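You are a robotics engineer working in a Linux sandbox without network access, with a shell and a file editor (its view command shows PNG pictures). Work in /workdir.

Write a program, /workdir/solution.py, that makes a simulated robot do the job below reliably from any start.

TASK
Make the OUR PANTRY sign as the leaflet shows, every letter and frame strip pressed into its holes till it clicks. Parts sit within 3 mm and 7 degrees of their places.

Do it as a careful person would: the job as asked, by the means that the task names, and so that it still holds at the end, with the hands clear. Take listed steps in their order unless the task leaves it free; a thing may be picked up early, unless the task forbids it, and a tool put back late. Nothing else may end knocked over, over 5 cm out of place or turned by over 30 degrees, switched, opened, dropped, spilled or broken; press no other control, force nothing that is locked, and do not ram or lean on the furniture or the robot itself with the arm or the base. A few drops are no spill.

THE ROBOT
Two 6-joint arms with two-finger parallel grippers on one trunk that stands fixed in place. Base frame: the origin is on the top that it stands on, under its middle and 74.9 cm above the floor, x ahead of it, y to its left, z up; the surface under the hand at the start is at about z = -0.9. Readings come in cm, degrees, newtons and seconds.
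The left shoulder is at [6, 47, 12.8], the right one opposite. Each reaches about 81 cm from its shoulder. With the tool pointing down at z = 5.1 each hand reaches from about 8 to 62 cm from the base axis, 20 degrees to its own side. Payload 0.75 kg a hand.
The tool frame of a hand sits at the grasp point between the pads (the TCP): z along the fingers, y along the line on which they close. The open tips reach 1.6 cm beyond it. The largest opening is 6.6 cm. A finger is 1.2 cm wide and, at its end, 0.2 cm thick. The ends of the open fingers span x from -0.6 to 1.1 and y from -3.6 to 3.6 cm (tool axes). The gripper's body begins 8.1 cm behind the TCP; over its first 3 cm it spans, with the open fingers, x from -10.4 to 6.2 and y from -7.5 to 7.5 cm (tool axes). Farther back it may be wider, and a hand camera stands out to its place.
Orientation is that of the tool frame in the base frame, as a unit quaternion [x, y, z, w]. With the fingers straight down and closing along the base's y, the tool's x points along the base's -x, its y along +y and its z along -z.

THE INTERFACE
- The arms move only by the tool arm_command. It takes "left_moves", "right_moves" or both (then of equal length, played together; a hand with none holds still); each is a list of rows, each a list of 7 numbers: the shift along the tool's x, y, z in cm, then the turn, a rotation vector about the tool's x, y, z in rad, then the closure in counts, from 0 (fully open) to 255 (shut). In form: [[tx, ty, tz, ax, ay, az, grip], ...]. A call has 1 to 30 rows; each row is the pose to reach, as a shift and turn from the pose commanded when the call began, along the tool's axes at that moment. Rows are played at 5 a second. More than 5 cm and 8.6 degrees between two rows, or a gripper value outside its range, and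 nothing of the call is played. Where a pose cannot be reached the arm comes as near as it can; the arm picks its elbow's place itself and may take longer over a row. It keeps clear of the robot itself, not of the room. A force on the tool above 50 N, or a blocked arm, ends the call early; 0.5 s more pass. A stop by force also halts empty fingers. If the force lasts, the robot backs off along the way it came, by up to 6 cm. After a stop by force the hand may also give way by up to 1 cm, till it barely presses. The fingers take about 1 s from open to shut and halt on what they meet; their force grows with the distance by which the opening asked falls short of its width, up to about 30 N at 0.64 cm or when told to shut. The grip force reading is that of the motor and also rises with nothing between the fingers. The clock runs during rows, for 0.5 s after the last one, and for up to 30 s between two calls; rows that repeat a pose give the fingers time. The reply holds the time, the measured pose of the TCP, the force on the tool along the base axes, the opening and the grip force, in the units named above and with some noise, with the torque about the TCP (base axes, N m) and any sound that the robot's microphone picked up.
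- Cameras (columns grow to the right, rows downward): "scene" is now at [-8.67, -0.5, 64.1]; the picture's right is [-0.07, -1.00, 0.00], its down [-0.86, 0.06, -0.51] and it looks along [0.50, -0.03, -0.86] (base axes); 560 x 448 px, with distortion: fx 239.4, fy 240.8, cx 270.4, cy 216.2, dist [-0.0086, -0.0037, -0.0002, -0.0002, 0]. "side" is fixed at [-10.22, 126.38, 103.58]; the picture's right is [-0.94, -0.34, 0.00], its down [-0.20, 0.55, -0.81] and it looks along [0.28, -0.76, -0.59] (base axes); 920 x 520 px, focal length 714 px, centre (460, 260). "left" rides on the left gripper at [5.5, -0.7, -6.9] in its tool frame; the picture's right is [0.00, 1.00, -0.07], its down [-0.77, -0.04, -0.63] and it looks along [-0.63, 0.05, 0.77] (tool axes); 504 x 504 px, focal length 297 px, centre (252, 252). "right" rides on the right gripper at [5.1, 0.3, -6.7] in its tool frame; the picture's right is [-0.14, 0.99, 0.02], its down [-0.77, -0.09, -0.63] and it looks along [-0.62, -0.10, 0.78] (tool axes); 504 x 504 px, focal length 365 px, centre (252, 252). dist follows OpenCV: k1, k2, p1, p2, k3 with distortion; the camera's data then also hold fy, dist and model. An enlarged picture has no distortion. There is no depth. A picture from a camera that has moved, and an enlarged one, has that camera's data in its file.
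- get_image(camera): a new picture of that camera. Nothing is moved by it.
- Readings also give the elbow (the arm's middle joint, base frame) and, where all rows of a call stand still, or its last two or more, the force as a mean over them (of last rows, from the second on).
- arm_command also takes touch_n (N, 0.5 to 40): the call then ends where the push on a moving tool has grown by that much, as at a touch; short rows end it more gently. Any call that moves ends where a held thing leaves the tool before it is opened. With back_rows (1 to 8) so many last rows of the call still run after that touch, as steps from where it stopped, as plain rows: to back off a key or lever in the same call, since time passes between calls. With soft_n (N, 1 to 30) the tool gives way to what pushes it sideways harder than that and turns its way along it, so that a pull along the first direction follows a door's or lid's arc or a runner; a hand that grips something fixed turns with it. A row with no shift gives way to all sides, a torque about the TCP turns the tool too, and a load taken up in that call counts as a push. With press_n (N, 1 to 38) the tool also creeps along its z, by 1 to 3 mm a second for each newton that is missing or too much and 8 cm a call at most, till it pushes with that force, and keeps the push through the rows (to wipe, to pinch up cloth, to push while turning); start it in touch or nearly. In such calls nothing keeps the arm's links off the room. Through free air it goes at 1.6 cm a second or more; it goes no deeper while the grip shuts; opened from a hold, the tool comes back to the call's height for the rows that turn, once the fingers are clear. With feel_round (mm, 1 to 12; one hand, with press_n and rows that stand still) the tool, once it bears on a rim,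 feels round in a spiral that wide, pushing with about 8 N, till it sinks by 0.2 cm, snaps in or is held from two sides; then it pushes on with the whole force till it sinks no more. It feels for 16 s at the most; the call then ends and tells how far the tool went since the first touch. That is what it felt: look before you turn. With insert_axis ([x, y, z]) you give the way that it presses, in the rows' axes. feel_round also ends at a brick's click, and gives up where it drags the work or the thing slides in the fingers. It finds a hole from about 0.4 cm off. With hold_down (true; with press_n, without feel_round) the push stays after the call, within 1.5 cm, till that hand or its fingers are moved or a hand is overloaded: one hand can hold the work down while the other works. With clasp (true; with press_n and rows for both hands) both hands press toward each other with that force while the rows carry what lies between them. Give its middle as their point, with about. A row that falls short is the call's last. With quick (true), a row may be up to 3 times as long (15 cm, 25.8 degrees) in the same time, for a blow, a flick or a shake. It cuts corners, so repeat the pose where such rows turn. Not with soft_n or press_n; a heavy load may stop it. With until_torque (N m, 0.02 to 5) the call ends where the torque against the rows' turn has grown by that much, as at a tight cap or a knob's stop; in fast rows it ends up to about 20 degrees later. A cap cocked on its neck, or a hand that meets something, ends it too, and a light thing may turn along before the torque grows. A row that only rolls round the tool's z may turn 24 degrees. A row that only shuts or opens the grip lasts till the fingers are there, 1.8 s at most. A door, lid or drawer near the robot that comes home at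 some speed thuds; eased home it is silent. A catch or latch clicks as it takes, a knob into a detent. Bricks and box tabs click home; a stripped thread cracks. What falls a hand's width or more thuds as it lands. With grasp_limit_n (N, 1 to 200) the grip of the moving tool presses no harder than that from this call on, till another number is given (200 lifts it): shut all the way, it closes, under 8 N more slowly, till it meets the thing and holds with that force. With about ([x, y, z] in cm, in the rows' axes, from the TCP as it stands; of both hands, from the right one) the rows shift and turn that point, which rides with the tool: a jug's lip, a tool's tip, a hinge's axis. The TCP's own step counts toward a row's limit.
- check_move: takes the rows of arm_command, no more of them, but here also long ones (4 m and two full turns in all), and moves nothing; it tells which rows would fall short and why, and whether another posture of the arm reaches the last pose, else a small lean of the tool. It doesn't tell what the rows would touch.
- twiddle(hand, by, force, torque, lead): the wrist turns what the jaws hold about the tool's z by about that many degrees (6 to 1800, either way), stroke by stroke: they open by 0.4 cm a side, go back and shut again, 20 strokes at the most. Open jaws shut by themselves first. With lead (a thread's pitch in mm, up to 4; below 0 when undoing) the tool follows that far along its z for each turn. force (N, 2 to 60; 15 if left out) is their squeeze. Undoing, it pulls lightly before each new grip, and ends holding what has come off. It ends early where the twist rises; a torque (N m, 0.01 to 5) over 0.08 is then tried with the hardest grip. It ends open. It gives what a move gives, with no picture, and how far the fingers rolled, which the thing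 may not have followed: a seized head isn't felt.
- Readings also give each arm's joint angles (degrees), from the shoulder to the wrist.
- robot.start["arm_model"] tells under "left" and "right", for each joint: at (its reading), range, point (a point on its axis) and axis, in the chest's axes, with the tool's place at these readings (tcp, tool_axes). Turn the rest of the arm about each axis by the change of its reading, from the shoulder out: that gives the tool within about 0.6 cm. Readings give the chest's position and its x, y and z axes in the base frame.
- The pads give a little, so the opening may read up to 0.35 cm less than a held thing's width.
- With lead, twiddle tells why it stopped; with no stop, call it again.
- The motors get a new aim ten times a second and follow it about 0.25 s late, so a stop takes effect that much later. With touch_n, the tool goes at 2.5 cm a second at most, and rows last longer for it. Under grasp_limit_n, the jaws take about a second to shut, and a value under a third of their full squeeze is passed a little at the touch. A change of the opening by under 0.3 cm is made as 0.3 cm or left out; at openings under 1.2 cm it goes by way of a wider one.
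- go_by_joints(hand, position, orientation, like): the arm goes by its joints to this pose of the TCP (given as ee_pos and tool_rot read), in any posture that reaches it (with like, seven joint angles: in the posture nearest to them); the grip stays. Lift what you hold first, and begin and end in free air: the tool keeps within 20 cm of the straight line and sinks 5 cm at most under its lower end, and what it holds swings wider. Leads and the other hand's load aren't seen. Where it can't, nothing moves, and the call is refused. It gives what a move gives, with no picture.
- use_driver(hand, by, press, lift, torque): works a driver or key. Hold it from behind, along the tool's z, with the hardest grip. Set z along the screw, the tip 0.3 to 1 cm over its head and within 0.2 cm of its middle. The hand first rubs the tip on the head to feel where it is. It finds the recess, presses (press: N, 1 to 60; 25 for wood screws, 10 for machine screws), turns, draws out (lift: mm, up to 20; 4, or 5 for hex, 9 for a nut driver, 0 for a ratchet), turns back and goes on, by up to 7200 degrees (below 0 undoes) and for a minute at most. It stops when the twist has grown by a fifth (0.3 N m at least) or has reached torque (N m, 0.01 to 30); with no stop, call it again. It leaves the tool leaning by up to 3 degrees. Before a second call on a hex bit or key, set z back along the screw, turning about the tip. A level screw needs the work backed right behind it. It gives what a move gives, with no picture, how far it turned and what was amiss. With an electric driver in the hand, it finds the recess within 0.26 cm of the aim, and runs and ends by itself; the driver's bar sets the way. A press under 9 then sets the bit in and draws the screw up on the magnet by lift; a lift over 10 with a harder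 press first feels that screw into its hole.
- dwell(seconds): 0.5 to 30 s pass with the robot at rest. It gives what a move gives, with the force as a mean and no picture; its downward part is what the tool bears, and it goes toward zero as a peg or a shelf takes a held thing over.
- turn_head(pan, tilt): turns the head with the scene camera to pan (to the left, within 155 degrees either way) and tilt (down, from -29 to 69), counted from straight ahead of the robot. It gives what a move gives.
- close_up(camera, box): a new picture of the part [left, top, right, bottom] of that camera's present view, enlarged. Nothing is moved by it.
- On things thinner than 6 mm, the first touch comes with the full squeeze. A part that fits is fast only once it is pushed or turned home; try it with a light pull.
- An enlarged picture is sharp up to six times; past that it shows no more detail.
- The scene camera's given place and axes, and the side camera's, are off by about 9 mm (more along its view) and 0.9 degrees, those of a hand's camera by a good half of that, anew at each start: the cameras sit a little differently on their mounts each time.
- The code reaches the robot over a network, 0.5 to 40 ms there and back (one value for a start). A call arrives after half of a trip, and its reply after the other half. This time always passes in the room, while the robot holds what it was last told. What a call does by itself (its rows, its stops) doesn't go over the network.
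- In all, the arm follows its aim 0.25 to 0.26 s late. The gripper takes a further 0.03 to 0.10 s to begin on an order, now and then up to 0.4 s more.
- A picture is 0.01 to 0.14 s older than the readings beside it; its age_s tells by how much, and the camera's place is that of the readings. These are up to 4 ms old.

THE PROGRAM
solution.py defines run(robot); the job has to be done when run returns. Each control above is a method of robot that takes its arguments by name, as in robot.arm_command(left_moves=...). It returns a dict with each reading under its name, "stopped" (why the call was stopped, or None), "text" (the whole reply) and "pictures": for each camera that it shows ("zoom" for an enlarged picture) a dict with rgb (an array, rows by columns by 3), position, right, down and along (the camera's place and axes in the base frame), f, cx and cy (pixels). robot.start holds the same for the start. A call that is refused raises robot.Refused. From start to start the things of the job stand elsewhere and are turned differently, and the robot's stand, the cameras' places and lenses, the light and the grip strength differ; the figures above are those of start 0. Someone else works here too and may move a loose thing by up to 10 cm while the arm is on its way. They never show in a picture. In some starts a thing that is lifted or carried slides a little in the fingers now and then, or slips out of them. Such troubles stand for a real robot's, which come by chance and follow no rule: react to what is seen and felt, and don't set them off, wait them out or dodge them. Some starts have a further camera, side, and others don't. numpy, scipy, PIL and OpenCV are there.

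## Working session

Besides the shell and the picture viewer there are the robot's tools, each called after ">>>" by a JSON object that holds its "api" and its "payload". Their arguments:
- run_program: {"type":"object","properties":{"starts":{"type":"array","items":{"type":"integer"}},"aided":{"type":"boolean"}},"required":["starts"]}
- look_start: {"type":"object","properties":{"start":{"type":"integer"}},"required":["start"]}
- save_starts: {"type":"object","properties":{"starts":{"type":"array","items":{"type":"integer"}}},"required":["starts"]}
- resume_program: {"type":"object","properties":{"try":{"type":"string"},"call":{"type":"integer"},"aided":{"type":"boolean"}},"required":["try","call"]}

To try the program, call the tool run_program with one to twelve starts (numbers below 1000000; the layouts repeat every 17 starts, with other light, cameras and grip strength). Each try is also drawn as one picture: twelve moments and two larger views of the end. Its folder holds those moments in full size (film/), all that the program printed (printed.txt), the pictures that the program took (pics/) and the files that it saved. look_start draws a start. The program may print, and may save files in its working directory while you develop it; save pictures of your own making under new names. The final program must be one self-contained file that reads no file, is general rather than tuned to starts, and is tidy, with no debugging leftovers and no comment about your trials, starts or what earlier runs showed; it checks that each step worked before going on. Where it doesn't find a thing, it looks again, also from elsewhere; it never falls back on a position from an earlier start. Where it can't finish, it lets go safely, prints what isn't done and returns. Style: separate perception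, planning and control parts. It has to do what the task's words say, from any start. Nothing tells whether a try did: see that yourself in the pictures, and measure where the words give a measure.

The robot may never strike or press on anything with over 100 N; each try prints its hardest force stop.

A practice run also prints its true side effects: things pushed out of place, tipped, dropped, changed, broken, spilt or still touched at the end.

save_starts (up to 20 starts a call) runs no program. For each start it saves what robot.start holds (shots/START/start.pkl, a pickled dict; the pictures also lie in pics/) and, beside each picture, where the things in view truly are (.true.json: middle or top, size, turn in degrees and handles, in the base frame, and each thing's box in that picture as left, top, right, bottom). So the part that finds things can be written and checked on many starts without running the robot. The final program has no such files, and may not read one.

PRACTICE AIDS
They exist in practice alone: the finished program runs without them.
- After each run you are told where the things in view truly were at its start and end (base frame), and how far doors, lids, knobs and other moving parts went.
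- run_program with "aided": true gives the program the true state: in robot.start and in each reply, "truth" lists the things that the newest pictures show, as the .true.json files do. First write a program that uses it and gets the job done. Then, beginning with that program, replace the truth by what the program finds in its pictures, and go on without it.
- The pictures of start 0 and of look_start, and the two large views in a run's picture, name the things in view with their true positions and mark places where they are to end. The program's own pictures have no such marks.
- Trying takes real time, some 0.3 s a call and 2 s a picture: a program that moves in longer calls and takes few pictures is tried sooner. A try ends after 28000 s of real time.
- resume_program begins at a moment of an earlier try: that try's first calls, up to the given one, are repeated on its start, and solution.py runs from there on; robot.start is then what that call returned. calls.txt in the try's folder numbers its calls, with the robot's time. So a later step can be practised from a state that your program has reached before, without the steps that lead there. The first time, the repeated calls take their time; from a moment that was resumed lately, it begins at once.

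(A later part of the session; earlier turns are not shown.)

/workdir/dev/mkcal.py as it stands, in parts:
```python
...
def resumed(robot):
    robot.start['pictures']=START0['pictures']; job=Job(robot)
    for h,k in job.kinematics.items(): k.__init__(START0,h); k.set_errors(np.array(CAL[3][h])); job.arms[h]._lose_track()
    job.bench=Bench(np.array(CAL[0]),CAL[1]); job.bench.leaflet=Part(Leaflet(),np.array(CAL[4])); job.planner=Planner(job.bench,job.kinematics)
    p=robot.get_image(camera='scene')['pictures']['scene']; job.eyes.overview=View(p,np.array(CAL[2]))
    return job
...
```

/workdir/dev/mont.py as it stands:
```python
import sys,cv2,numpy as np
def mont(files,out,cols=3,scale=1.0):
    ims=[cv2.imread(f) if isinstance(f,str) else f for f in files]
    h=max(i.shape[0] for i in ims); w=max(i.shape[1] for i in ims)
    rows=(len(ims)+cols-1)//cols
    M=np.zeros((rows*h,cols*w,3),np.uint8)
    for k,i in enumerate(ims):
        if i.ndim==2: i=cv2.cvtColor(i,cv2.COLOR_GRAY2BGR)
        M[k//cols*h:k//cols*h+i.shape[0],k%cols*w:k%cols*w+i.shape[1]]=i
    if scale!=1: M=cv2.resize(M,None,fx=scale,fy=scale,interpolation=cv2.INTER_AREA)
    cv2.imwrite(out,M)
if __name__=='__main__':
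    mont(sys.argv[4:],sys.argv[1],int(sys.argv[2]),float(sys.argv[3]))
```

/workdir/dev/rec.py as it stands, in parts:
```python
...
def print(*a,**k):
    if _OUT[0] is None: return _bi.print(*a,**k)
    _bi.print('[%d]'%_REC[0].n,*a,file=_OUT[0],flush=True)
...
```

```bash
cd /workdir && sed -n 50,125p src/40_planning.py; cat src/11_kit.py
```

```text
        gaps = np.min([distance_to_segment(places, peg, peg - 5 * above) for peg in shape.pegs], axis=0)
        costs = np.where(gaps > 0.9 + 0.3 * depths, abs(depths - 1.2) + 0.5 * abs(places @ aside), np.inf)
        tool = make_pose(np.column_stack([-way * aside, way * UP, -above]), places[costs.argmin()])
        holds += [Hold(hand, tool @ make_pose(position=-FINGER_END), shape.height, costs.min()) for hand in HANDS]
    return holds


def finger_points(gap):
    """Points on the lower part of both fingers, in the tool frame."""
    sections = np.array([finger_section(back) for back in (0, 0.5, 1.0, 1.6, 2.4)])
    halfway = (sections + np.roll(sections, 1, axis=1)) / 2
    return np.vstack(on_fingers(np.vstack([*sections, *halfway]), gap))


def stand_off(hand, tool):
    """A pose drawn back from a handover, toward the hand's own side."""
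    return shifted(tool, -4 * tool[:3, 2] + (0, 12 * SIDES[hand], 1))


@dataclass
class Route:
    """How a part gets to its slot: the hold to begin with, where that takes the part, and the hold after it."""
    cost: float
    hold: Hold
    target: np.ndarray
    action: str  # 'insert', 'hand over', 'set down' or 'tip over'
    next_hold: Hold = None


class Planner:
    def __init__(self, bench, kinematics):
        self.bench, self.kinematics = bench, kinematics
        self.holds = {shape: holds_of(shape) for shape in bench.shapes.values()}
        self._handovers = {}

    # ----- room -----

    def room(self, balls):
        """The least gap between the balls and the leaflet or the robot's trunk."""
        points = balls[:, :3]
        gaps = [distance_to_segment(points, np.array(a), np.array(b)) - radius for a, b, radius in TRUNK]
        return (np.min([*gaps, self.bench.leaflet.distance(points)], axis=0) - balls[:, 3]).min()

    def arm_room(self, hand, q, gap=FULL_GAP):
        """The room round an arm. Heights are known best, so a gap under the hand's body counts double."""
        bench, balls = self.bench, self.kinematics[hand].balls(q, gap)
        body = balls[balls[:, 3] > 1.7]
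        gaps = body[:, 2] - bench.table
        if (gaps - body[:, 3]).min() < 5:
            things = [bench.sign, *bench.loose, *bench.seated]
            gaps = np.min([gaps, *(thing.distance(body[:, :3]) for thing in things)], axis=0)
        return min(self.room(balls), 2 * (gaps - body[:, 3]).min() - 0.8)

    def rise_to_clear(self, part):
        """How far a part has to be lifted before it is carried."""
        return max(self.bench.holder_top - part.shape.peg_length - part.foot, 0) + HOVER

    def finger_play(self, hold, part, others):
        """How far each finger may open beside the part without meeting its neighbours; 0 if it does not fit."""
        near = [other for other in others if other.distance((part.pose @ hold.tool)[:3, 3]) < 6]
        for play in (0.6, 0.45, 0.3, 0.2):
            points = transform(part.pose @ hold.tool, finger_points(hold.width + 2 * play))
            gaps = [other.distance(points).min() for other in [part, self.bench.sign, *near]]
            if min(*gaps, points[:, 2].min() - part.foot) > 0.45 * play:
                return play
        return 0.0

    def posture_cost(self, hand, tool, gap):
        """How awkward it is for a hand to take a pose, and to rise from there."""
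        kinematics = self.kinematics[hand]
        q = kinematics.joints_for(tool)
        outward = at_height(unit(tool[:2, 3] - kinematics.shoulder[:2]) * 0.5, HOVER + 1)
        if q is None or abs(q[5]) > 168 * DEG or kinematics.joints_for(shifted(tool, outward)) is None:
            return np.inf
        room = self.arm_room(hand, q, gap)
        if room < -0.3:
STRIP_SIZES = {'long strip': (33.6, 12.0), 'short strip': (16.66, 5.5)}  # length, peg to middle
STRIP_WIDTH, STRIP_HEIGHT, STRIP_ROUNDING, LETTER_HEIGHT, PEG_LENGTH = 1.6, 1.8, 0.15, 1.4, 0.8
SIGN_SIZE = np.array([33.6, 20.0, 1.3])
HOLDER_HEIGHT = 1.4
HOLE_RADIUS = (0.28, 0.33)  # for letters, for strips
LEAFLET_WIDTH, LEAFLET_LENGTH, LEAFLET_FOOT, LEAFLET_LEAN = 42.0, 29.7, 0.7, 27 * DEG

# The leaflet's steps; each part with its place (x, y, turn in degrees) on the sign.
LEAFLET_STEPS = [
    [('U', 0.02, 3.61, 0), ('R', 4.825, 3.615, 0), ('O', -4.79, 3.64, 0)],
    [('A', -7.01, -3.67, 0), ('N', -2.34, -3.66, 0), ('P', -11.69, -3.73, 0)],
    [('R', 7.075, -3.675, 0), ('T', 2.3, -3.67, 0), ('Y', 11.75, -3.62, 0)],
    [('long strip', 0, 9.2, 0), ('long strip', 0, -9.2, 0)],
    [('short strip', -16, 0, 90), ('short strip', 16, 0, 90)],
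]


def lightness(rgb):
    return rgb @ np.float32([0.25, 0.5, 0.25])


def warmth(rgb):
    """A shade in which the grey letters are darker than wood, even than wood in their shadow."""
    return np.maximum(rgb @ np.float32([1.1, 0.2, -0.45]), 0)


def greenness(rgb):
    """A shade in which the red-brown strips are darker than other wood."""
    return np.maximum(rgb @ np.float32([-0.2, 1.1, 0.1]), 0)


def paleness(rgb):
    """A shade in which paper is lighter than wood, however they are lit."""
    return 200 * (rgb[..., 2] + 5) / (rgb[..., 0] + 10)


@dataclass
class Edges:
    """Points on a body's edges as one eye sees them. Each has the direction, across its edge and the line of
    sight, in which the picture gets lighter, and is either on the body's outline or on a crease."""
    points: np.ndarray
    lighter: np.ndarray
    outline: np.ndarray

    def __getitem__(self, chosen):
        return Edges(self.points[chosen], self.lighter[chosen], self.outline[chosen])

    def __add__(self, other):
        return Edges(np.vstack([self.points, other.points]), np.vstack([self.lighter, other.lighter]),
                     np.r_[self.outline, other.outline])

    def placed(self, pose):
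        return Edges(transform(pose, self.points), self.lighter @ pose[:3, :3].T, self.outline)


def across_edges(points, tangents, side, eye):
    """Directions at right angles to the edges and to the lines of sight, toward the given side."""
    across = unit(np.cross(tangents, eye - points))
    return across * np.sign((across * side).sum(axis=1, keepdims=True))


class Shape:
    """A flat part with two pegs. Its frame lies in its underside, with z up through its face."""

    FIELD_STEP, FIELD_BORDER = 0.025, 3.0

    def __init__(self, kind, scale):
        self.kind, self.is_letter, self.is_strip = kind, kind in LETTER_OUTLINES, kind in STRIP_SIZES
        self.shade, self.rounding = (warmth, 0.0) if self.is_letter else (greenness, STRIP_ROUNDING * scale)
        if self.is_letter:
            loops, pegs, height = LETTER_OUTLINES[kind], LETTER_PEGS[kind], LETTER_HEIGHT
        else:
            length, peg = STRIP_SIZES[kind]
            loops = [np.array([(-1, -1), (1, -1), (1, 1), (-1, 1)]) * (length / 2, STRIP_WIDTH / 2)]
            pegs, height = [(-peg, 0), (peg, 0)], STRIP_HEIGHT
        self.scale, self.height, self.peg_length = scale, height * scale, PEG_LENGTH * scale
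        self.loops = [self._oriented(np.array(loop) * scale, k == 0) for k, loop in enumerate(loops)]
        self.half_size = abs(self.loops[0]).max(axis=0)
        self.middle = UP * self.height / 2
        self.pegs = at_height(np.array(pegs) * scale, 0)
        self.peg_tips = at_height(self.pegs, -self.peg_length)
        self.corners = np.vstack([at_height(self.loops[0], z) for z in (0, self.height)] + [self.peg_tips])
        reversible = kind in 'ON' or not self.is_letter
        self.symmetries = [make_pose(rot_z(k * np.pi)) for k in range(1 + reversible)]
        self._make_field()
        self._make_edges()
        self._make_rests()

    @staticmethod
    def _oriented(loop, outer):
        """The loop run so that the material lies to its left."""
        return loop if (cv2.contourArea(np.float32(loop), True) > 0) == outer else loop[::-1]

    def _make_field(self):
        self._field_origin = -self.half_size - self.FIELD_BORDER
        columns, rows = np.ceil(-2 * self._field_origin / self.FIELD_STEP).astype(int)
        inside = np.zeros((rows, columns), np.uint8)
        loops = [np.int32(np.round((loop - self._field_origin) / self.FIELD_STEP)) for loop in self.loops]
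        cv2.fillPoly(inside, loops, 1)
        self._field = self.FIELD_STEP * (cv2.distanceTransform(1 - inside, cv2.DIST_L2, 5)
                                         - cv2.distanceTransform(inside, cv2.DIST_L2, 5))

    def _make_edges(self):
        """Points on the edges, each with its tangent and the normals of the two faces that meet there."""
        edges = []
        for loop in self.loops:
            starts = at_height(loop, 0)
            ends = np.roll(starts, -1, axis=0)
            tangents = unit(ends - starts)
            normals = np.cross(tangents, UP)
            for k, (start, end, tangent, normal) in enumerate(zip(starts, ends, tangents, normals)):
                count = int(np.clip(round(norm(end - start) / 0.22), 2, 44))
                for share in (np.arange(count) + 0.6) / (count + 0.2):
                    point = start + share * (end - start)
                    edges += [(point + UP * self.height, tangent, UP, normal), (point, tangent, -UP, normal)]
                convex = np.cross(tangents[k - 1], tangent)[2] > 0
                if convex and tangents[k - 1] @ tangent < 0.6:
                    for share in np.linspace(0.2, 0.8, 3 if self.is_letter else 6):
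                        edges.append((start + UP * self.height * share, UP, normals[k - 1], normal))
        self._edges = np.swapaxes(edges, 0, 1)

    def edges_from(self, eye, up):
        """The part is darker than its ground, and of two faces of a letter the one that looks up is the lighter."""
        points, tangents, first, second = self._edges
        facing = [(normal * unit(eye - points)).sum(axis=1) for normal in (first, second)]
        outline, contrast = facing[0] * facing[1] < 0, (first - second) @ up
        seen = outline | ((abs(contrast) > 0.5) & (np.minimum(*facing) > 0.2) & self.is_letter)
        (points, tangents, first, second), outline = self._edges[:, seen], outline[seen]
        side = np.where(outline[:, None], first + second, np.where(contrast[seen, None] > 0, -second, -first))
        edges = Edges(points, across_edges(points, tangents, side, eye), outline)
        cramped = outline & self.hides(points + 0.3 * edges.lighter, eye, 0.0)
        edges.points = points + self.rounding * (edges.lighter - side)
        return edges[~cramped & ~self.hides(points + 0.06 * (first + second), eye, 0.0)]

    def outline_distance(self, points):
        """Signed distance from the outline, in the part's plane; negative inside."""
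        beyond = norm(np.maximum(abs(points[..., :2]) + self._field_origin, 0), axis=-1)
        return sample(self._field, (points[..., :2] - self._field_origin) / self.FIELD_STEP) + beyond

    def distance(self, points):
        return np.maximum(self.outline_distance(points), abs(points[..., 2] - self.height / 2) - self.height / 2)

    def hides(self, points, eye, margin):
        """Whether the part, grown by the margin, stands between each point and the eye."""
        ray = eye - points
        ray[abs(ray) < 1e-9] = 1e-9
        reach = np.r_[self.half_size, self.height / 2] + margin
        near, far = (self.middle - reach - points) / ray, (self.middle + reach - points) / ray
        enter = np.maximum(np.minimum(near, far).max(axis=1), 0)
        leave = np.minimum(np.maximum(near, far).min(axis=1), 1)
        hidden = leave > enter
        if self.is_letter and hidden.any():
            shares = np.linspace(enter[hidden], leave[hidden], 14, axis=1)
            way = points[hidden, None] + shares[..., None] * ray[hidden, None]
            hidden[hidden] = self.outline_distance(way).min(axis=1) < margin
        return hidden

    def _make_rests(self):
        """The poses in which the part rests steadily, face up, on a bare surface at z = 0."""
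        rows, columns = np.nonzero(self._field < 0)
        weight = self.middle + at_height(self._field_origin + self.FIELD_STEP * np.r_[columns.mean(), rows.mean()], 0)
        self.rests = []
        for *normal, offset in ConvexHull(self.corners).equations:
            turn = turn_onto(normal, -UP)
            pose = make_pose(turn, -at_height(turn @ weight, offset))
            corners = transform(pose, self.corners)
            footing = cv2.convexHull(np.float32(corners[corners[:, 2] < 0.04, :2]))
            steady = cv2.pointPolygonTest(footing, (0, 0), True) > 0.21 * transform(pose, weight)[2]
            if steady and turn[2, 2] > 0.92 and all(angle_between(turn[2], rest[2, :3]) > 0.35 for rest in self.rests):
                self.rests.append(pose)


@dataclass(eq=False)
class Part:
    """A body at a pose, with how well the pictures bear it out, the picture in which it was found,
    whether it has been seen from more sides since, and how else a strip may be rolled."""
    shape: object
    pose: np.ndarray
    score: float = 0.0
    view: object = None
    inspected: bool = False
    other_roll: float = 0.0

    @property
    def middle(self):
        return transform(self.pose, self.shape.middle)

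    @property
    def foot(self):
        return transform(self.pose, self.shape.corners)[:, 2].min()

    def among(self, parts, reach=1.0):
        """How many of the parts are of this one's kind and at its place."""
        return sum(part.shape is self.shape and norm(part.middle - self.middle) < reach for part in parts)

    def edges_from(self, eye, others=()):
        """The edges that neither lie behind one of the others nor, if they are outlines, in front of it."""
        edges = self.shape.edges_from(transform(inv(self.pose), eye), self.pose[2, :3]).placed(self.pose)
        for other in others:
            if other is not self:
                beyond = edges.outline[:, None] * (0.1 * edges.lighter + 3 * unit(edges.points - eye))
                edges = edges[~other.hides(edges.points + beyond, eye)]
        return edges

    def hides(self, points, eye, margin=0.12):
        to_part = inv(self.pose)
        return self.shape.hides(transform(to_part, points), transform(to_part, eye), margin)

    def distance(self, points):
        return self.shape.distance(transform(inv(self.pose), points))


def slot_pose(slot, scale):
    _, x, y, turn = slot
    return make_pose(rot_z(turn * DEG), (x * scale, y * scale, 0))


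def slot_holes(slot):
    kind = slot[0]
    pegs = LETTER_PEGS.get(kind) or [(side * STRIP_SIZES[kind][1], 0) for side in (-1, 1)]
    return transform(slot_pose(slot, 1.0), at_height(pegs, 0))


SLOTS = [slot for step in LEAFLET_STEPS for slot in step]
SIGN_HOLES = np.vstack([slot_holes(slot) for slot in SLOTS])


class Board:
    """The sign with the parts that sit on it. Its frame lies in the middle of its face, with x along the words."""

    shade, is_strip = staticmethod(lightness), False

    def __init__(self, scale):
        self.scale, self.half_size, self.middle = scale, SIGN_SIZE[:2] * scale / 2, np.zeros(3)
        self.seated = {}
        corners = at_height(np.array([(-1, -1), (1, -1), (1, 1), (-1, 1), (-1, -1)]) * self.half_size, 0)
        rim = [(point, np.cross(UP, unit(b - a))) for a, b in zip(corners, corners[1:])
               for point in np.linspace(a, b, 42)[1:-1]]
        rays = [rot_z(k * np.pi / 6)[:, 0] for k in range(12)]
        holes = [((hole + ray * HOLE_RADIUS[slot[0] in STRIP_SIZES]) * scale, ray)
                 for slot in SLOTS for hole in slot_holes(slot) for ray in rays]
        self._points, self._lighter = np.swapaxes(rim + holes, 0, 1)

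    def edges_from(self, eye, up):
        lighter = across_edges(self._points, np.cross(self._lighter, UP), self._lighter, eye)
        edges, parts = Edges(self._points, lighter, np.ones(len(lighter), bool)), list(self.seated.values())
        for part in parts:
            edges = edges[~part.hides(edges.points, eye)]
        return sum((part.edges_from(eye, parts) for part in parts), edges)

    def distance(self, points):
        return np.maximum((abs(points[..., :2]) - self.half_size).max(axis=-1), points[..., 2])


class Leaflet:
    """The leaflet on its stand. Its frame lies in the middle of its foot, with x toward its back."""

    middle, half_size = np.zeros(3), np.array([12, LEAFLET_WIDTH / 2])
    shade, is_strip = staticmethod(paleness), False
    SLOPE = rot_y(LEAFLET_LEAN)

    def edges_from(self, eye, up):
        """Its foot and the lower part of its sides; the paper is paler than the table."""
        _, across, up = self.SLOPE.T
        edges = [(across * y, across, up) for y in np.linspace(-1, 1, 50) * (LEAFLET_WIDTH / 2 - 0.5)]
        edges += [(across * side * LEAFLET_WIDTH / 2 + up * rise, up, -side * across)
                  for side in (-1, 1) for rise in np.linspace(0.5, 6, 20)]
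        points, tangents, inward = np.swapaxes(edges, 0, 1)
        return Edges(points, across_edges(points, tangents, inward, eye), np.ones(len(points), bool))

    def distance(self, points):
        behind, across, up = np.moveaxis(points @ self.SLOPE, -1, 0)
        outside = np.array([-behind, abs(across) - LEAFLET_WIDTH / 2, up - LEAFLET_LENGTH])
        return norm(np.maximum(outside, 0), axis=0) + np.minimum(outside.max(axis=0), 0)


class Bench:
    """What is known of the things on the table."""

    def __init__(self, sign_pose, scale):
        self.scale, self.table = scale, sign_pose[2, 3] - SIGN_SIZE[2] * scale
        self.holder_top = self.table + HOLDER_HEIGHT * scale
        self.shapes = {kind: Shape(kind, scale) for kind in [*LETTER_OUTLINES, *STRIP_SIZES]}
        self.sign, self.leaflet = Part(Board(scale), sign_pose), None
        self.loose, self.holder_marks = [], []
        self.mirages = []  # what looked like a part from afar, but not from near by

    def part_in(self, slot):
        return Part(self.shapes[slot[0]], self.goals(slot)[0])

    @property
    def seated(self):
        return [self.part_in(slot) for slot in self.sign.shape.seated]

    @property
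    def open_slots(self):
        return [slot for slot in SLOTS if slot not in self.sign.shape.seated]

    @property
    def lacking(self):
        """How many parts of each kind are still to be found."""
        return Counter(slot[0] for slot in self.open_slots) - Counter(part.shape.kind for part in self.loose)

    def beyond_rim(self, points):
        """How far points lie outside the sign's outline; negative inside."""
        return (abs(transform(inv(self.sign.pose), points)[..., :2]) - self.sign.shape.half_size).max(axis=-1)

    def intrusion(self, part, others):
        """How deep, beyond what a slight error explains, a part would stick in the table, the sign or other parts."""
        corners = transform(part.pose, part.shape.corners[:-2])
        gaps = [corners[:, 2] - self.table, *(thing.distance(corners) for thing in [self.sign, *others])]
        return max(-np.min(gaps) - 0.25, 0)

    def goals(self, slot):
        return [self.sign.pose @ slot_pose(slot, self.scale) @ turn for turn in self.shapes[slot[0]].symmetries]

    def seat(self, slot):
        self.sign.shape.seated[slot] = Part(self.shapes[slot[0]], slot_pose(slot, self.scale))

    def unseat(self, slot):
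        del self.sign.shape.seated[slot]

    def others(self, part):
        return [other for other in self.loose + self.seated if norm(other.middle - part.middle) > 0.3]
```

```bash
cd /workdir && ls runs/021_start113 && cat runs/021_start113/printed.txt && sed -n 355,425p runs/021_start113/calls.txt | cut -c1-220; cat dev/e5.py; cat dev/mkcal.py; cat dev/build.sh; cat dev/pm.py
```

```text
calls.txt
film
film.png
pics
printed.txt
solution.py
Setback: the long strip does not click
Setback: the left arm stopped: stopped in row 3 (left hand): the force on the tool passed its limit at 50 N (the readings are from after the stop); the commanded pose is now the measured one
Setback: the long strip does not click
Setback: the long strip does not click
Setback: the long strip does not click
Setback: the long strip does not click
Setback: the long strip does not click
Not done: long strip (no click)
355 551.2 s arm_command
356 552.4 s arm_command
357 553.5 s arm_command
358 554.6 s arm_command
359 555.8 s arm_command
360 556.9 s arm_command
361 558.0 s arm_command
362 559.2 s arm_command
363 560.3 s arm_command
364 561.4 s arm_command
365 563.0 s arm_command
366 564.6 s arm_command
367 566.1 s arm_command
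368 571.6 s arm_command
369 573.5 s arm_command
370 573.5 s get_image
371 575.1 s arm_command
372 576.2 s arm_command
373 578.0 s arm_command
374 579.1 s arm_command
375 580.2 s arm_command
376 581.4 s arm_command
377 582.5 s arm_command
378 583.6 s arm_command
379 584.8 s arm_command
380 585.9 s arm_command
381 587.0 s arm_command
382 588.8 s arm_command
383 594.1 s arm_command
384 596.8 s arm_command
385 596.8 s get_image
386 598.6 s arm_command
387 599.9 s arm_command
388 600.8 s arm_command
389 601.8 s arm_command
390 603.3 s arm_command
391 604.5 s arm_command
392 605.6 s arm_command
393 606.7 s arm_command
394 607.9 s arm_command
395 609.0 s arm_command
396 610.1 s arm_command
397 611.2 s arm_command
398 612.4 s arm_command
399 613.5 s arm_command
400 614.6 s arm_command
401 616.4 s arm_command
402 621.5 s arm_command
403 625.2 s arm_command
404 625.2 s get_image
405 626.8 s arm_command
406 627.9 s arm_command
407 629.6 s arm_command
408 630.8 s arm_command
409 631.9 s arm_command
410 633.0 s arm_command
411 634.2 s arm_command
412 635.3 s arm_command
413 636.4 s arm_command
414 637.6 s arm_command
415 638.7 s arm_command
416 640.4 s arm_command
417 641.6 s arm_command
418 642.7 s arm_command
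419 647.6 s arm_command
420 649.6 s arm_command
421 649.6 s close_up
422 656.0 s arm_command
423 656.0 s get_image
424 657.6 s arm_command
425 658.7 s arm_command
def run(robot):
    job=resumed(robot); arm=job.arms['right']; arm.opening=0
    T=arm.pose; up=(T[:3,:3].T@UP*2.5).tolist()
    job.link.call('arm_command',right_moves=[[*up,0,0,0,255]]*3)
    arm._lose_track(); arm.jump(arm.aim)
    for s in SLOTS[:12]: job.bench.seat(s)
    job.find_sign(); seat=job.bench.goals(SLOTS[11])[0]; shape=job.bench.shapes['short strip']
    print('was at',transform(inv(seat)@T,FINGER_END))
    arm=job.arms['left']; arm.opening=0
    for k,s in enumerate((4,3,2,1,0)):
        tool=make_pose(rot_z(9.5*DEG)@DOWN,transform(seat,(s,0,shape.height)))@make_pose(position=-FINGER_END)
        if k==0: job.move(arm,arm.joints_for(shifted(tool,UP*3)))
        arm.glide(shifted(tool,UP*1.2),speed=4); arm.home_in(shifted(tool,UP*.5),[FINGER_END],.15); arm.glide(shifted(tool,UP*-.1),speed=2,free=False)
        print('site',s,arm.miss(tool,FINGER_END))
        ok=arm.press(transform(tool,FINGER_END),42,.8)
        job.lift(arm,1.3)
        if ok: break
import sys,pickle,numpy as np
sys.path.insert(0,'dev'); from util import rundir,load
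c=pickle.load(open(rundir(sys.argv[1])+'/cal.pkl','rb')); s=load(sys.argv[1])[0][2]
print('CAL=',repr((c[0].tolist(),float(c[1]),c[2].tolist(),{h:v.tolist() for h,v in c[3].items()},c[4].tolist())))
S={k:s[k] for k in ('arm_model','chest position','left_ee_pos','right_ee_pos')}
S['pictures']={h:{k:np.array(s['pictures'][h][k]).tolist() for k in ('position','right','down','along')} for h in ('left','right')}
print('START0=',repr(S))
print('''
def resumed(robot):
    robot.start['pictures']=START0['pictures']; job=Job(robot)
    for h,k in job.kinematics.items(): k.__init__(START0,h); k.set_errors(np.array(CAL[3][h])); job.arms[h]._lose_track()
    job.bench=Bench(np.array(CAL[0]),CAL[1]); job.bench.leaflet=Part(Leaflet(),np.array(CAL[4])); job.planner=Planner(job.bench,job.kinematics)
    p=robot.get_image(camera='scene')['pictures']['scene']; job.eyes.overview=View(p,np.array(CAL[2]))
    return job
''')
#!/bin/bash
cd /workdir
cat src/*.py > dev/sol.py
if [ "$1" = final ]; then cat src/*.py | grep -v '# DEBUG$' > solution.py; else cat src/*.py $1 dev/rec.py > solution.py; fi
python3 -m py_compile solution.py
import sys,cv2,glob,numpy as np
d,cols,size=sys.argv[1],int(sys.argv[2]),int(sys.argv[3]); ims=[]
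for a in sys.argv[4:]:
    im=cv2.imread(glob.glob('/workdir/runs/%s/pics/%s_*.png'%(d,a))[0]); h,w=im.shape[:2]; m=min(h,w)
    im=cv2.resize(im[(h-m)//2:(h+m)//2,(w-m)//2:(w+m)//2],(size,size),interpolation=cv2.INTER_AREA); cv2.putText(im,a,(5,20),0,.6,(0,255,255),2); ims.append(im)
while len(ims)%cols: ims.append(ims[0]*0)
cv2.imwrite('/workdir/dev/a.jpg',np.vstack([np.hstack(ims[k:k+cols]) for k in range(0,len(ims),cols)]))
```

```bash
cd /workdir && cat dev/rp.py dev/rec.py; ls runs/021_start113/pics | sed -n 1,400p | grep png | tr '\n' ' '
```

```text
import sys; sys.path.insert(0,'/workdir/dev')
from util import *
from sol import *
import sol
from mont import mont
class Run:
    def __init__(s,name):
        s.name=name; s.L=load(name); s.cal=c=pickle.load(open(rundir(name)+'/cal.pkl','rb'))
        s.kin={h:Kinematics(s.L[0][2],h) for h in HANDS}
        for h in HANDS: s.kin[h].set_errors(np.r_[c[3][h],np.zeros(21-len(c[3][h]))])
        s.bench=Bench(c[0],c[1]); s.scale=c[1]
        try: s.bench.leaflet=Part(Leaflet(*c[5:]),c[4])
        except TypeError: s.bench.leaflet=Part(Leaflet(LEAFLET_WIDTH/2),c[4])
        s.lines=open(rundir(name)+'/log.txt').read().split('\n')
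    def call(s,*a,**k): pic(s.L,s.i); return s.L[s.i][2]
    def at(s,i):
        s.i=i; s.readings=next(s.L[k][2] for k in range(i,-1,-1) if 'left_ee_pos' in s.L[k][2])
    def view(s,i):
        s.at(i); e=Eyes(s,s.kin); cam=s.L[i][1]['camera']
        if cam=='scene':
            v=View(pic(s.L,i),s.cal[2],0.06)
            for h in HANDS: e._cover_arm(v,h)
        else: v,q=e.hand(cam); v.tool=s.kin[cam].tool_pose(q)
        v.cam=cam; return v
    def calls(s,word): return sorted({int(l[1:l.index(']')]) for l in s.lines if word in l and l.startswith('[')})
    def truth(s,i,word=''):
        return [t for t in s.L[i][2].get('truth',[]) if word in t['name']]
def draw(v,parts,z=2,others=(),crop=False):
    im=cv2.resize(np.uint8(v.rgb[:,:,::-1]),None,fx=z,fy=z,interpolation=cv2.INTER_CUBIC)
    cs,_=cv2.findContours(cv2.resize(v.covered,None,fx=z,fy=z),cv2.RETR_LIST,cv2.CHAIN_APPROX_SIMPLE); cv2.drawContours(im,cs,-1,(255,100,0),1)
    U=[]
    for p in parts:
        e=shown_edges(v,p,others); U.append(v.project(e.points))
        for uv,o in zip(U[-1],e.outline): cv2.circle(im,tuple(np.int32(((uv+.5)*z-.5)*16)),12,(0,255,0) if o else (0,0,255),-1,cv2.LINE_AA,4)
    if crop:
        U=np.vstack(U)*z; c=(U.min(0)+U.max(0))/2; h=(U.max(0)-U.min(0)).max()*.6
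        im=cv2.warpAffine(im,np.array([[crop/2/h,0,crop/2-c[0]*crop/2/h],[0,crop/2/h,crop/2-c[1]*crop/2/h]]),(crop,crop),flags=cv2.INTER_AREA)
    return im

# ---- development recorder ----
import pickle as _pk, builtins as _bi, traceback as _tb
class _Rec:
    def __init__(s, robot):
        s._r=robot; s.start=robot.start; s.Refused=robot.Refused; s.n=0; s.log=[('start',{},s._strip(robot.start))]
    def _strip(s,r):
        d={k:v for k,v in r.items() if k!='pictures'}
        d['pictures']={c:{k:v for k,v in p.items() if k!='rgb'} for c,p in r.get('pictures',{}).items()}
        return d
    def __getattr__(s,name):
        f=getattr(s._r,name)
        def g(**kw):
            try: r=f(**kw)
            except s.Refused as e:
                s.n+=1; s.log.append((name,kw,{'refused':str(e),'pictures':{}})); print('REFUSED',name,e); raise
            s.n+=1; s.log.append((name,kw,s._strip(r)))
            return r
        return g
_REC=[None]; _OUT=[None]
def print(*a,**k):
    if _OUT[0] is None: return _bi.print(*a,**k)
    _bi.print('[%d]'%_REC[0].n,*a,file=_OUT[0],flush=True)
_run=run
def run(robot):
    np.set_printoptions(precision=2,suppress=True,linewidth=200)
    _REC[0]=rec=_Rec(robot); _OUT[0]=open('log.txt','w')
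    try: _run(rec)
    except Exception:
        print(_tb.format_exc()); _bi.print(_tb.format_exc()[-600:])
    finally: _pk.dump(rec.log,open('log.pkl','wb'))
def dump(name,x):
    if name=='cal': x=(*x[:3],{h:np.r_[k.offsets,k.give,to_vector(inv(k.stated_mount)@k.mount),to_vector(shifted(k.stand@make_pose(position=k.shoulder),-k.shoulder))[:5]] for h,k in x[3].items()},x[4])
    _pk.dump(x,open(name+'.pkl','wb'))
000_left.png 000_right.png 000_scene.png 000_side.png 006_scene.png 007_zoom.png 008_zoom.png 011_left.png 013_left.png 016_left.png 018_left.png 021_left.png 023_left.png 026_left.png 028_left.png 030_left.png 037_right.png 040_right.png 042_right.png 045_right.png 047_right.png 050_right.png 052_right.png 054_right.png 057_right.png 059_zoom.png 061_zoom.png 062_zoom.png 063_zoom.png 067_left.png 078_left.png 079_zoom.png 094_left.png 104_left.png 105_zoom.png 121_left.png 131_left.png 132_zoom.png 147_left.png 161_left.png 162_zoom.png 176_left.png 187_left.png 188_zoom.png 208_left.png 220_left.png 221_zoom.png 232_left.png 245_left.png 246_zoom.png 266_left.png 277_left.png 278_zoom.png 297_left.png 306_left.png 324_left.png 326_left.png 328_left.png 330_left.png 334_right.png 344_right.png 345_zoom.png 363_right.png 365_right.png 368_right.png 370_right.png 372_right.png 382_right.png 383_zoom.png 411_right.png 426_right.png 446_right.png 464_zoom.png 466_left.png 485_zoom.png 487_left.png 505_zoom.png 507_left.png 520_zoom.png 522_left.png 545_zoom.png 547_left.png 564_zoom.png 566_left.png 581_zoom.png 584_left.png 600_zoom.png 602_left.png 616_zoom.png 618_left.png 632_zoom.png 634_left.png 655_zoom.png 657_left.png 673_zoom.png 675_left.png 689_zoom.png 691_left.png 705_zoom.png 706_zoom.png 707_zoom.png 710_right.png 712_right.png 714_right.png 726_right.png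 727_zoom.png 745_right.png 746_zoom.png 774_right.png 790_right.png 806_right.png 824_zoom.png 826_right.png 840_zoom.png 842_left.png 859_zoom.png 860_zoom.png 861_zoom.png 863_right.png 865_right.png 867_right.png 870_right.png 873_right.png 887_left.png 888_right.png 905_left.png 906_zoom.png 927_right.png 936_right.png 937_zoom.png 955_zoom.png 956_zoom.png 
```

```bash
cd /workdir && cat runs/021_start113/pics/382_right.json; echo; cat runs/021_start113/pics/383_zoom.json; echo; sed -n 325,356p runs/021_start113/calls.txt | tr '\n' ';'; cat dev/util.py; cat src/30_views.py | sed -n 1,75p
```

```text
{"position": [28.83, 3.6, 13.31], "right": [0.5079, 0.8605, 0.0394], "down": [0.7043, -0.4412, 0.5562], "along": [0.496, -0.2548, -0.8301], "f": 361.5, "cx": 252.0, "cy": 252.0, "age_s": 0.032}
{"position": [-8.31, -0.0, 64.44], "right": [-0.0006, -1.0, 0.0], "down": [-0.8387, 0.0005, -0.5445], "along": [0.5445, -0.0003, -0.8387], "f": 963.9, "cx": 253.1, "cy": 223.0, "age_s": 0.023}
325 502.1 s get_image;326 507.1 s arm_command;327 507.1 s get_image;328 512.3 s arm_command;329 512.3 s get_image;330 517.3 s arm_command;331 517.3 s get_image;332 522.4 s arm_command;333 522.4 s get_image;334 524.0 s arm_command;335 525.1 s arm_command;336 526.6 s arm_command;337 527.8 s arm_command;338 528.9 s arm_command;339 529.8 s arm_command;340 531.2 s arm_command;341 533.1 s arm_command;342 537.3 s arm_command;343 537.3 s get_image;344 537.3 s close_up;345 539.1 s arm_command;346 540.2 s arm_command;347 541.1 s arm_command;348 542.3 s arm_command;349 543.4 s arm_command;350 544.6 s arm_command;351 545.7 s arm_command;352 547.2 s arm_command;353 548.4 s arm_command;354 549.9 s arm_command;355 551.2 s arm_command;356 552.4 s arm_command;import pickle,glob,cv2,numpy as np,sys,os
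np.set_printoptions(precision=3,suppress=True,linewidth=200)
def rundir(n):
    n=str(n)
    if '_' in n:
        a,b=n.split('_'); return '/workdir/runs/%03d_start%s'%(int(a),b.replace('start',''))
    return glob.glob('/workdir/runs/%03d_*'%int(n))[0]
def load(n,images=False):
    """returns log with rgb restored"""
    d=rundir(n); L=pickle.load(open(d+'/log.pkl','rb'))
    files=sorted(glob.glob(d+'/pics/*.png'),key=lambda f:int(os.path.basename(f).split('_')[0]))
    first=[f for f in files if os.path.basename(f).startswith('000_')]; files=[f for f in files if f not in first]
    need=sum(len(r['pictures']) for _,_,r in L[1:]); files=files[len(files)-need:] if len(files)>=need else files+['']*(need-len(files))
    k=0
    for i,(name,kw,r) in enumerate(L):
        for c,p in r['pictures'].items():
            if i==0: f=d+'/pics/000_%s.png'%c
            else: f=files[k]; k+=1
            p['file']=f; p['call']=i; p['camera']=kw.get('camera',c)
            if images and os.path.exists(f): p['rgb']=cv2.imread(f)[:,:,::-1].copy()
    return L
def pic(L,i):
    p=list(L[i][2]['pictures'].values())[0]
    if 'rgb' not in p: p['rgb']=cv2.imread(p['file'])[:,:,::-1].copy()
    return p
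def piclist(L,a=1,b=10**9):
    return [(i,L[i][1].get('camera')) for i in range(a,min(b,len(L))) if L[i][0] in ('get_image','close_up') and L[i][2]['pictures']]
# ======================================================================================
# Perception
# ======================================================================================

class View:
    """An undistorted picture with its camera's pose, the doubt (slack) about that pose,
    and a mask of where the robot is in the way."""

    def __init__(self, picture, pose, slack=0.04):
        self.rgb = np.asarray(picture['rgb'], np.float32)
        self.size, self._shades = np.array(self.rgb.shape[1::-1]), {}
        self.f, self.centre = picture['f'], np.array([picture['cx'], picture['cy']]) - 0.5
        self.pose, self.stated, self.slack = pose, stated_pose(picture), slack
        self.covered = np.zeros(self.rgb.shape[:2], np.uint8)

    @property
    def eye(self):
        return self.pose[:3, 3]

    def project(self, points, camera=None):
        camera = self.pose if camera is None else camera
        local = (points - camera[:3, 3]) @ camera[:3, :3]
        return local[..., :2] / np.maximum(local[..., 2:], 0.05) * self.f + self.centre

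    def on_plane(self, pixels, z, camera=None):
        camera = self.pose if camera is None else camera
        rays = at_height((pixels - self.centre) / self.f, 1) @ camera[:3, :3].T
        return camera[:3, 3] + rays * (z - camera[2, 3]) / np.minimum(rays[..., 2:], -1e-3)

    def pixels_per_cm(self, points):
        return self.f / np.maximum((points - self.eye) @ self.pose[:3, 2], 1.0)

    def cover(self, points):
        """Marks the convex body with these corners as being in the way."""
        depths = (points - self.eye) @ self.pose[:3, 2:3] - 0.3
        ahead = depths[:, 0] > 0
        if ahead.any():
            shares = depths[ahead, None] / (depths[ahead, None] - depths[~ahead])
            cuts = points[ahead, None] + shares * (points[~ahead] - points[ahead, None])
            pixels = self.project(np.vstack([points[ahead], *cuts]))
            cv2.fillConvexPoly(self.covered, cv2.convexHull(np.int32(pixels.round())), 1)

    def cover_balls(self, balls):
        surface = unit(grid(*[(-1.0, 0.0, 1.0)] * 3))
        for ball in balls:
            self.cover(ball[:3] + surface * (1.1 * ball[3] + 0.3))

    def grey(self, shade=lightness):
        if shade not in self._shades:
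            self._shades[shade] = shade(cv2.GaussianBlur(self.rgb, (0, 0), 0.7))
        return self._shades[shade]

    def shows(self, pixels, border=3):
        inside = np.all((pixels > border) & (pixels < self.size - 1 - border), axis=-1)
        return inside & (sample(self.covered, pixels) == 0)


def finger_hulls(gap, margin):
    """Corners of the two fingers in the tool frame, grown by the margin except at their pads."""
    growth = margin * np.array([(1, 1, 1), (1, -0.3, 1), (-1, -0.3, 1), (-1, 1, 1)])
    return on_fingers(np.vstack([finger_section(0) + growth, finger_section(7.5) * (1.3, 1.3, 1)
                                 + growth - [(0, 0, 0), (0, 0.5, 0), (0, 0.5, 0), (0, 0, 0)]]), gap)


def find_spots(view):
    """Middles of the small dark ellipses on a light ground."""
    grey = view.grey()
    ground = cv2.morphologyEx(grey, cv2.MORPH_CLOSE, np.ones((51, 51), np.uint8))
    count, labels, stats, middles = cv2.connectedComponentsWithStats(np.uint8(grey < 0.68 * ground), connectivity=4)
    turns = np.arange(32) * np.pi / 16
    rays, spots = np.arange(32), []
    for label in range(1, count):
        x, y, width, height, area = stats[label]
        if area < 5 or max(width, height) > 60 or not view.shows(middles[label], max(width, height) / 2 + 3):
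            continue
```

```bash
cd /workdir && python3 dev/pm.py 021_start113 3 500 372 382 383 411 426 464
```

```text
(no output)
```

View /workdir/dev/a.jpg

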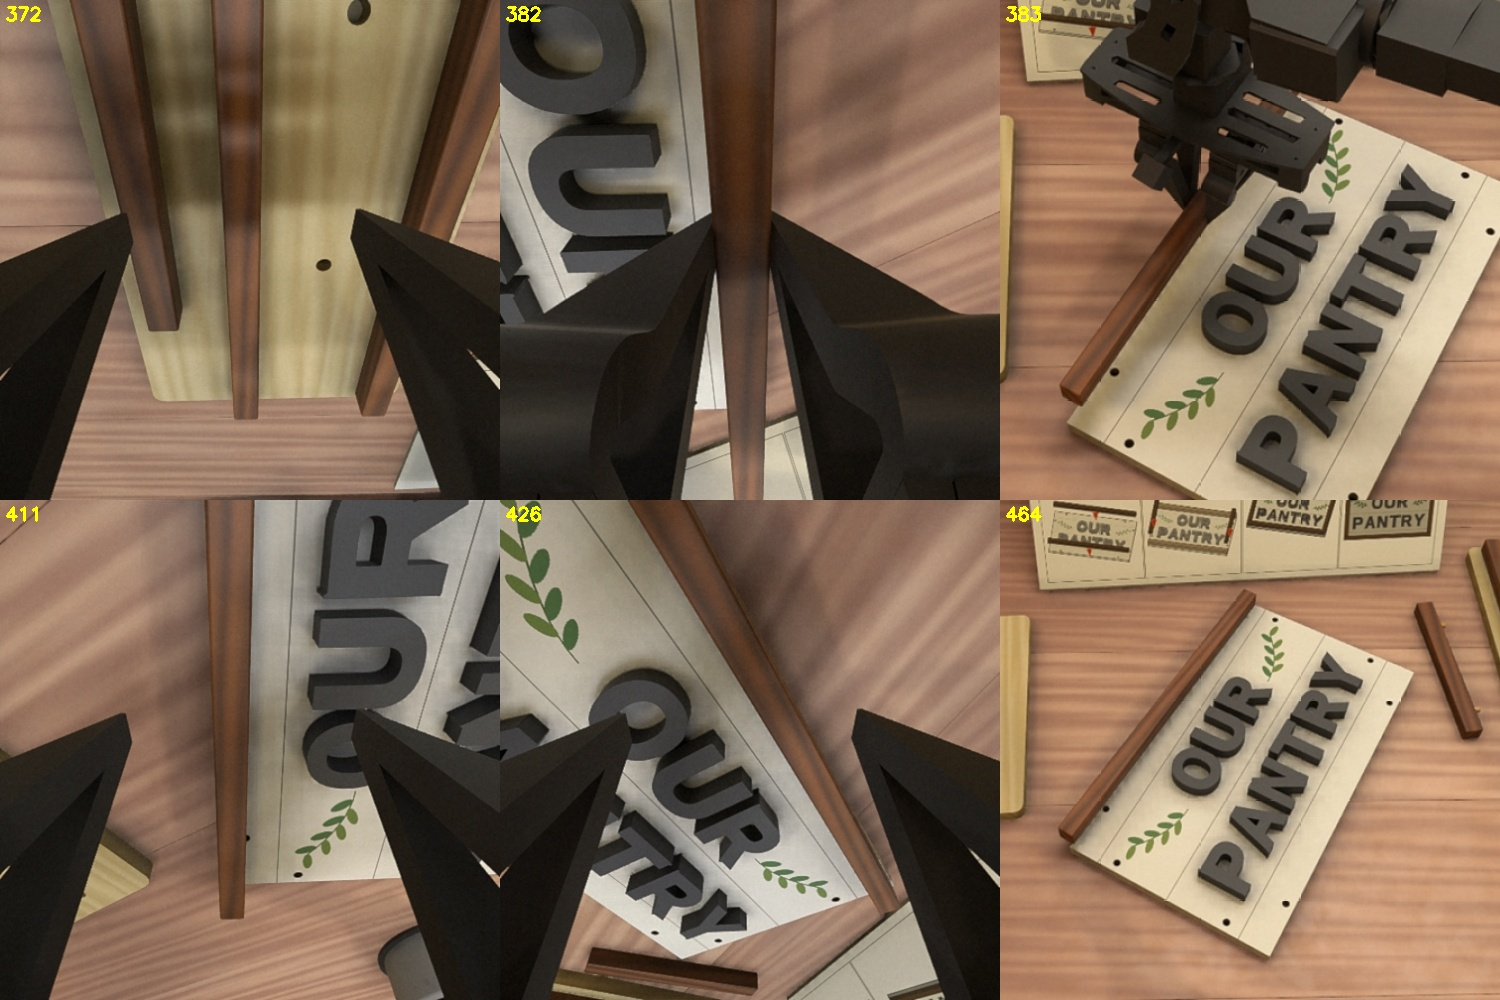

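```bash
cd /workdir && python3 dev/mkcal.py 22_113 > dev/cal113.py && cat > dev/e11.py <<'EOF'
def run(robot):
    job=resumed(robot)
    r=robot.get_image(camera='scene')
    for t in r.get('truth',[]):
        if 'strip' in t['name'] or 'sign' in t['name']: _bi.print(t)
    _bi.print(robot.start['text'])
    _bi.print(job.arms['right'].pose)
EOF
cat dev/cal113.py dev/e11.py > dev/tmp_e.py && dev/build.sh dev/tmp_e.py && sed -n 343,372p runs/021_start113/calls.txt | tr '\n' ';'
```

```text
343 537.3 s get_image;344 537.3 s close_up;345 539.1 s arm_command;346 540.2 s arm_command;347 541.1 s arm_command;348 542.3 s arm_command;349 543.4 s arm_command;350 544.6 s arm_command;351 545.7 s arm_command;352 547.2 s arm_command;353 548.4 s arm_command;354 549.9 s arm_command;355 551.2 s arm_command;356 552.4 s arm_command;357 553.5 s arm_command;358 554.6 s arm_command;359 555.8 s arm_command;360 556.9 s arm_command;361 558.0 s arm_command;362 559.2 s arm_command;363 560.3 s arm_command;364 561.4 s arm_command;365 563.0 s arm_command;366 564.6 s arm_command;367 566.1 s arm_command;368 571.6 s arm_command;369 573.5 s arm_command;370 573.5 s get_image;371 575.1 s arm_command;372 576.2 s arm_command;
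```

>>> {"api": "resume_program", "payload": {"try": "021_start113", "call": 370, "aided": true}}

```text
start 113: the program ran to its end; ended at 574 s after 2 calls; force stops 0; side effects: none; picture: runs/023_start113/film.png
truly, at the start (base frame, cm): sign board middle [29.2, -6.6, 0.3], turned -30.0 degrees; o-shaped letter middle [33.7, 23.1, 1.3], turned 95.0 degrees; u-shaped letter middle [26.0, 27.7, 1.3], turned -85.0 degrees; r-shaped letter middle [40.9, 23.6, 1.3], turned -86.0 degrees; p-shaped letter middle [33.2, 28.3, 1.3], turned -86.0 degrees; a-shaped letter middle [26.8, 17.3, 1.3], turned -85.0 degrees; n-shaped letter middle [40.5, 28.9, 1.3], turned 94.0 degrees; t-shaped letter middle [34.1, 17.9, 1.3], turned -84.0 degrees; r-shaped letter middle [26.4, 22.5, 1.3], turned -86.0 degrees; y-shaped letter middle [41.3, 18.5, 1.3], turned -85.0 degrees; long frame strip middle [38.4, -32.8, 1.5], turned -179.0 degrees; long frame strip middle [38.6, -40.6, 1.5], turned -179.0 degrees; short frame strip middle [39.0, -25.9, 0.5], turned -82.0 degrees; short frame strip middle [38.7, -44.5, 1.5], turned 91.0 degrees; letter board middle [33.6, 23.1, 0.4], turned -85.0 degrees; pantry sign leaflet middle [60.1, -5.5, 13.0], turned -86.0 degrees
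truly, at the end (base frame, cm): sign board middle [29.0, -6.3, 0.3], turned -30.0 degrees; o-shaped letter middle [26.8, -1.2, 1.2], turned 151.0 degrees; u-shaped letter middle [30.7, -3.4, 1.2], turned -30.0 degrees; r-shaped letter middle [33.1, -12.6, 1.2], turned -29.0 degrees; p-shaped letter middle [17.8, -3.9, 1.2], turned -30.0 degrees; a-shaped letter middle [21.6, -6.1, 1.2], turned -29.0 degrees; n-shaped letter middle [25.5, -8.2, 1.2], turned 150.0 degrees; t-shaped letter middle [29.3, -10.4, 1.2], turned -30.0 degrees; r-shaped letter middle [34.6, -5.6, 1.2], turned -29.0 degrees; y-shaped letter middle [36.9, -14.7, 1.2], turned -29.0 degrees; long frame strip middle [38.4, -32.8, 1.5], turned -179.0 degrees; long frame strip middle [33.5, 1.5, 1.9], turned 149.0 degrees; short frame strip middle [39.0, -25.9, 0.5], turned -82.0 degrees; short frame strip middle [38.7, -44.5, 1.5], turned 91.0 degrees; letter board middle [33.5, 23.1, 0.4], turned -86.0 degrees; pantry sign leaflet middle [60.1, -5.5, 13.0], turned -86.0 degrees
{'name': 'sign board', 'centre': [29.0, -6.3, 0.3], 'size': [31.3, 18.6, 1.2], 'yaw': -30.0, 'tilt': 0, 'foot_top_z': [-0.3, 1.0]}
{'name': 'long frame strip', 'centre': [38.4, -32.8, 1.5], 'size': [31.3, 1.5, 2.4], 'yaw': -179.0, 'tilt': 0, 'foot_top_z': [0.3, 2.7]}
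{'name': 'long frame strip', 'centre': [33.5, 1.5, 1.9], 'size': [31.3, 1.5, 2.4], 'yaw': 149.0, 'tilt': 2, 'foot_top_z': [0.2, 3.5]}
{'name': 'short frame strip', 'centre': [39.0, -25.9, 0.5], 'size': [1.5, 15.5, 2.4], 'yaw': -82.0, 'tilt': 90, 'foot_top_z': [-0.3, 1.2]}
{'name': 'short frame strip', 'centre': [38.7, -44.5, 1.5], 'size': [1.5, 15.5, 2.4], 'yaw': 91.0, 'tilt': 0, 'foot_top_z': [0.3, 2.7]}
{'name': 'pantry sign leaflet', 'centre': [60.1, -5.5, 13.0], 'size': [42.0, 19.3, 26.5], 'yaw': -86.0, 'tilt': 0, 'foot_top_z': [-0.3, 26.3]}
taken
[[ 0.87 -0.49 -0.   32.87]
 [-0.49 -0.87 -0.01  1.24]
 [ 0.    0.01 -1.    8.39]
 [ 0.    0.    0.    1.  ]]
```

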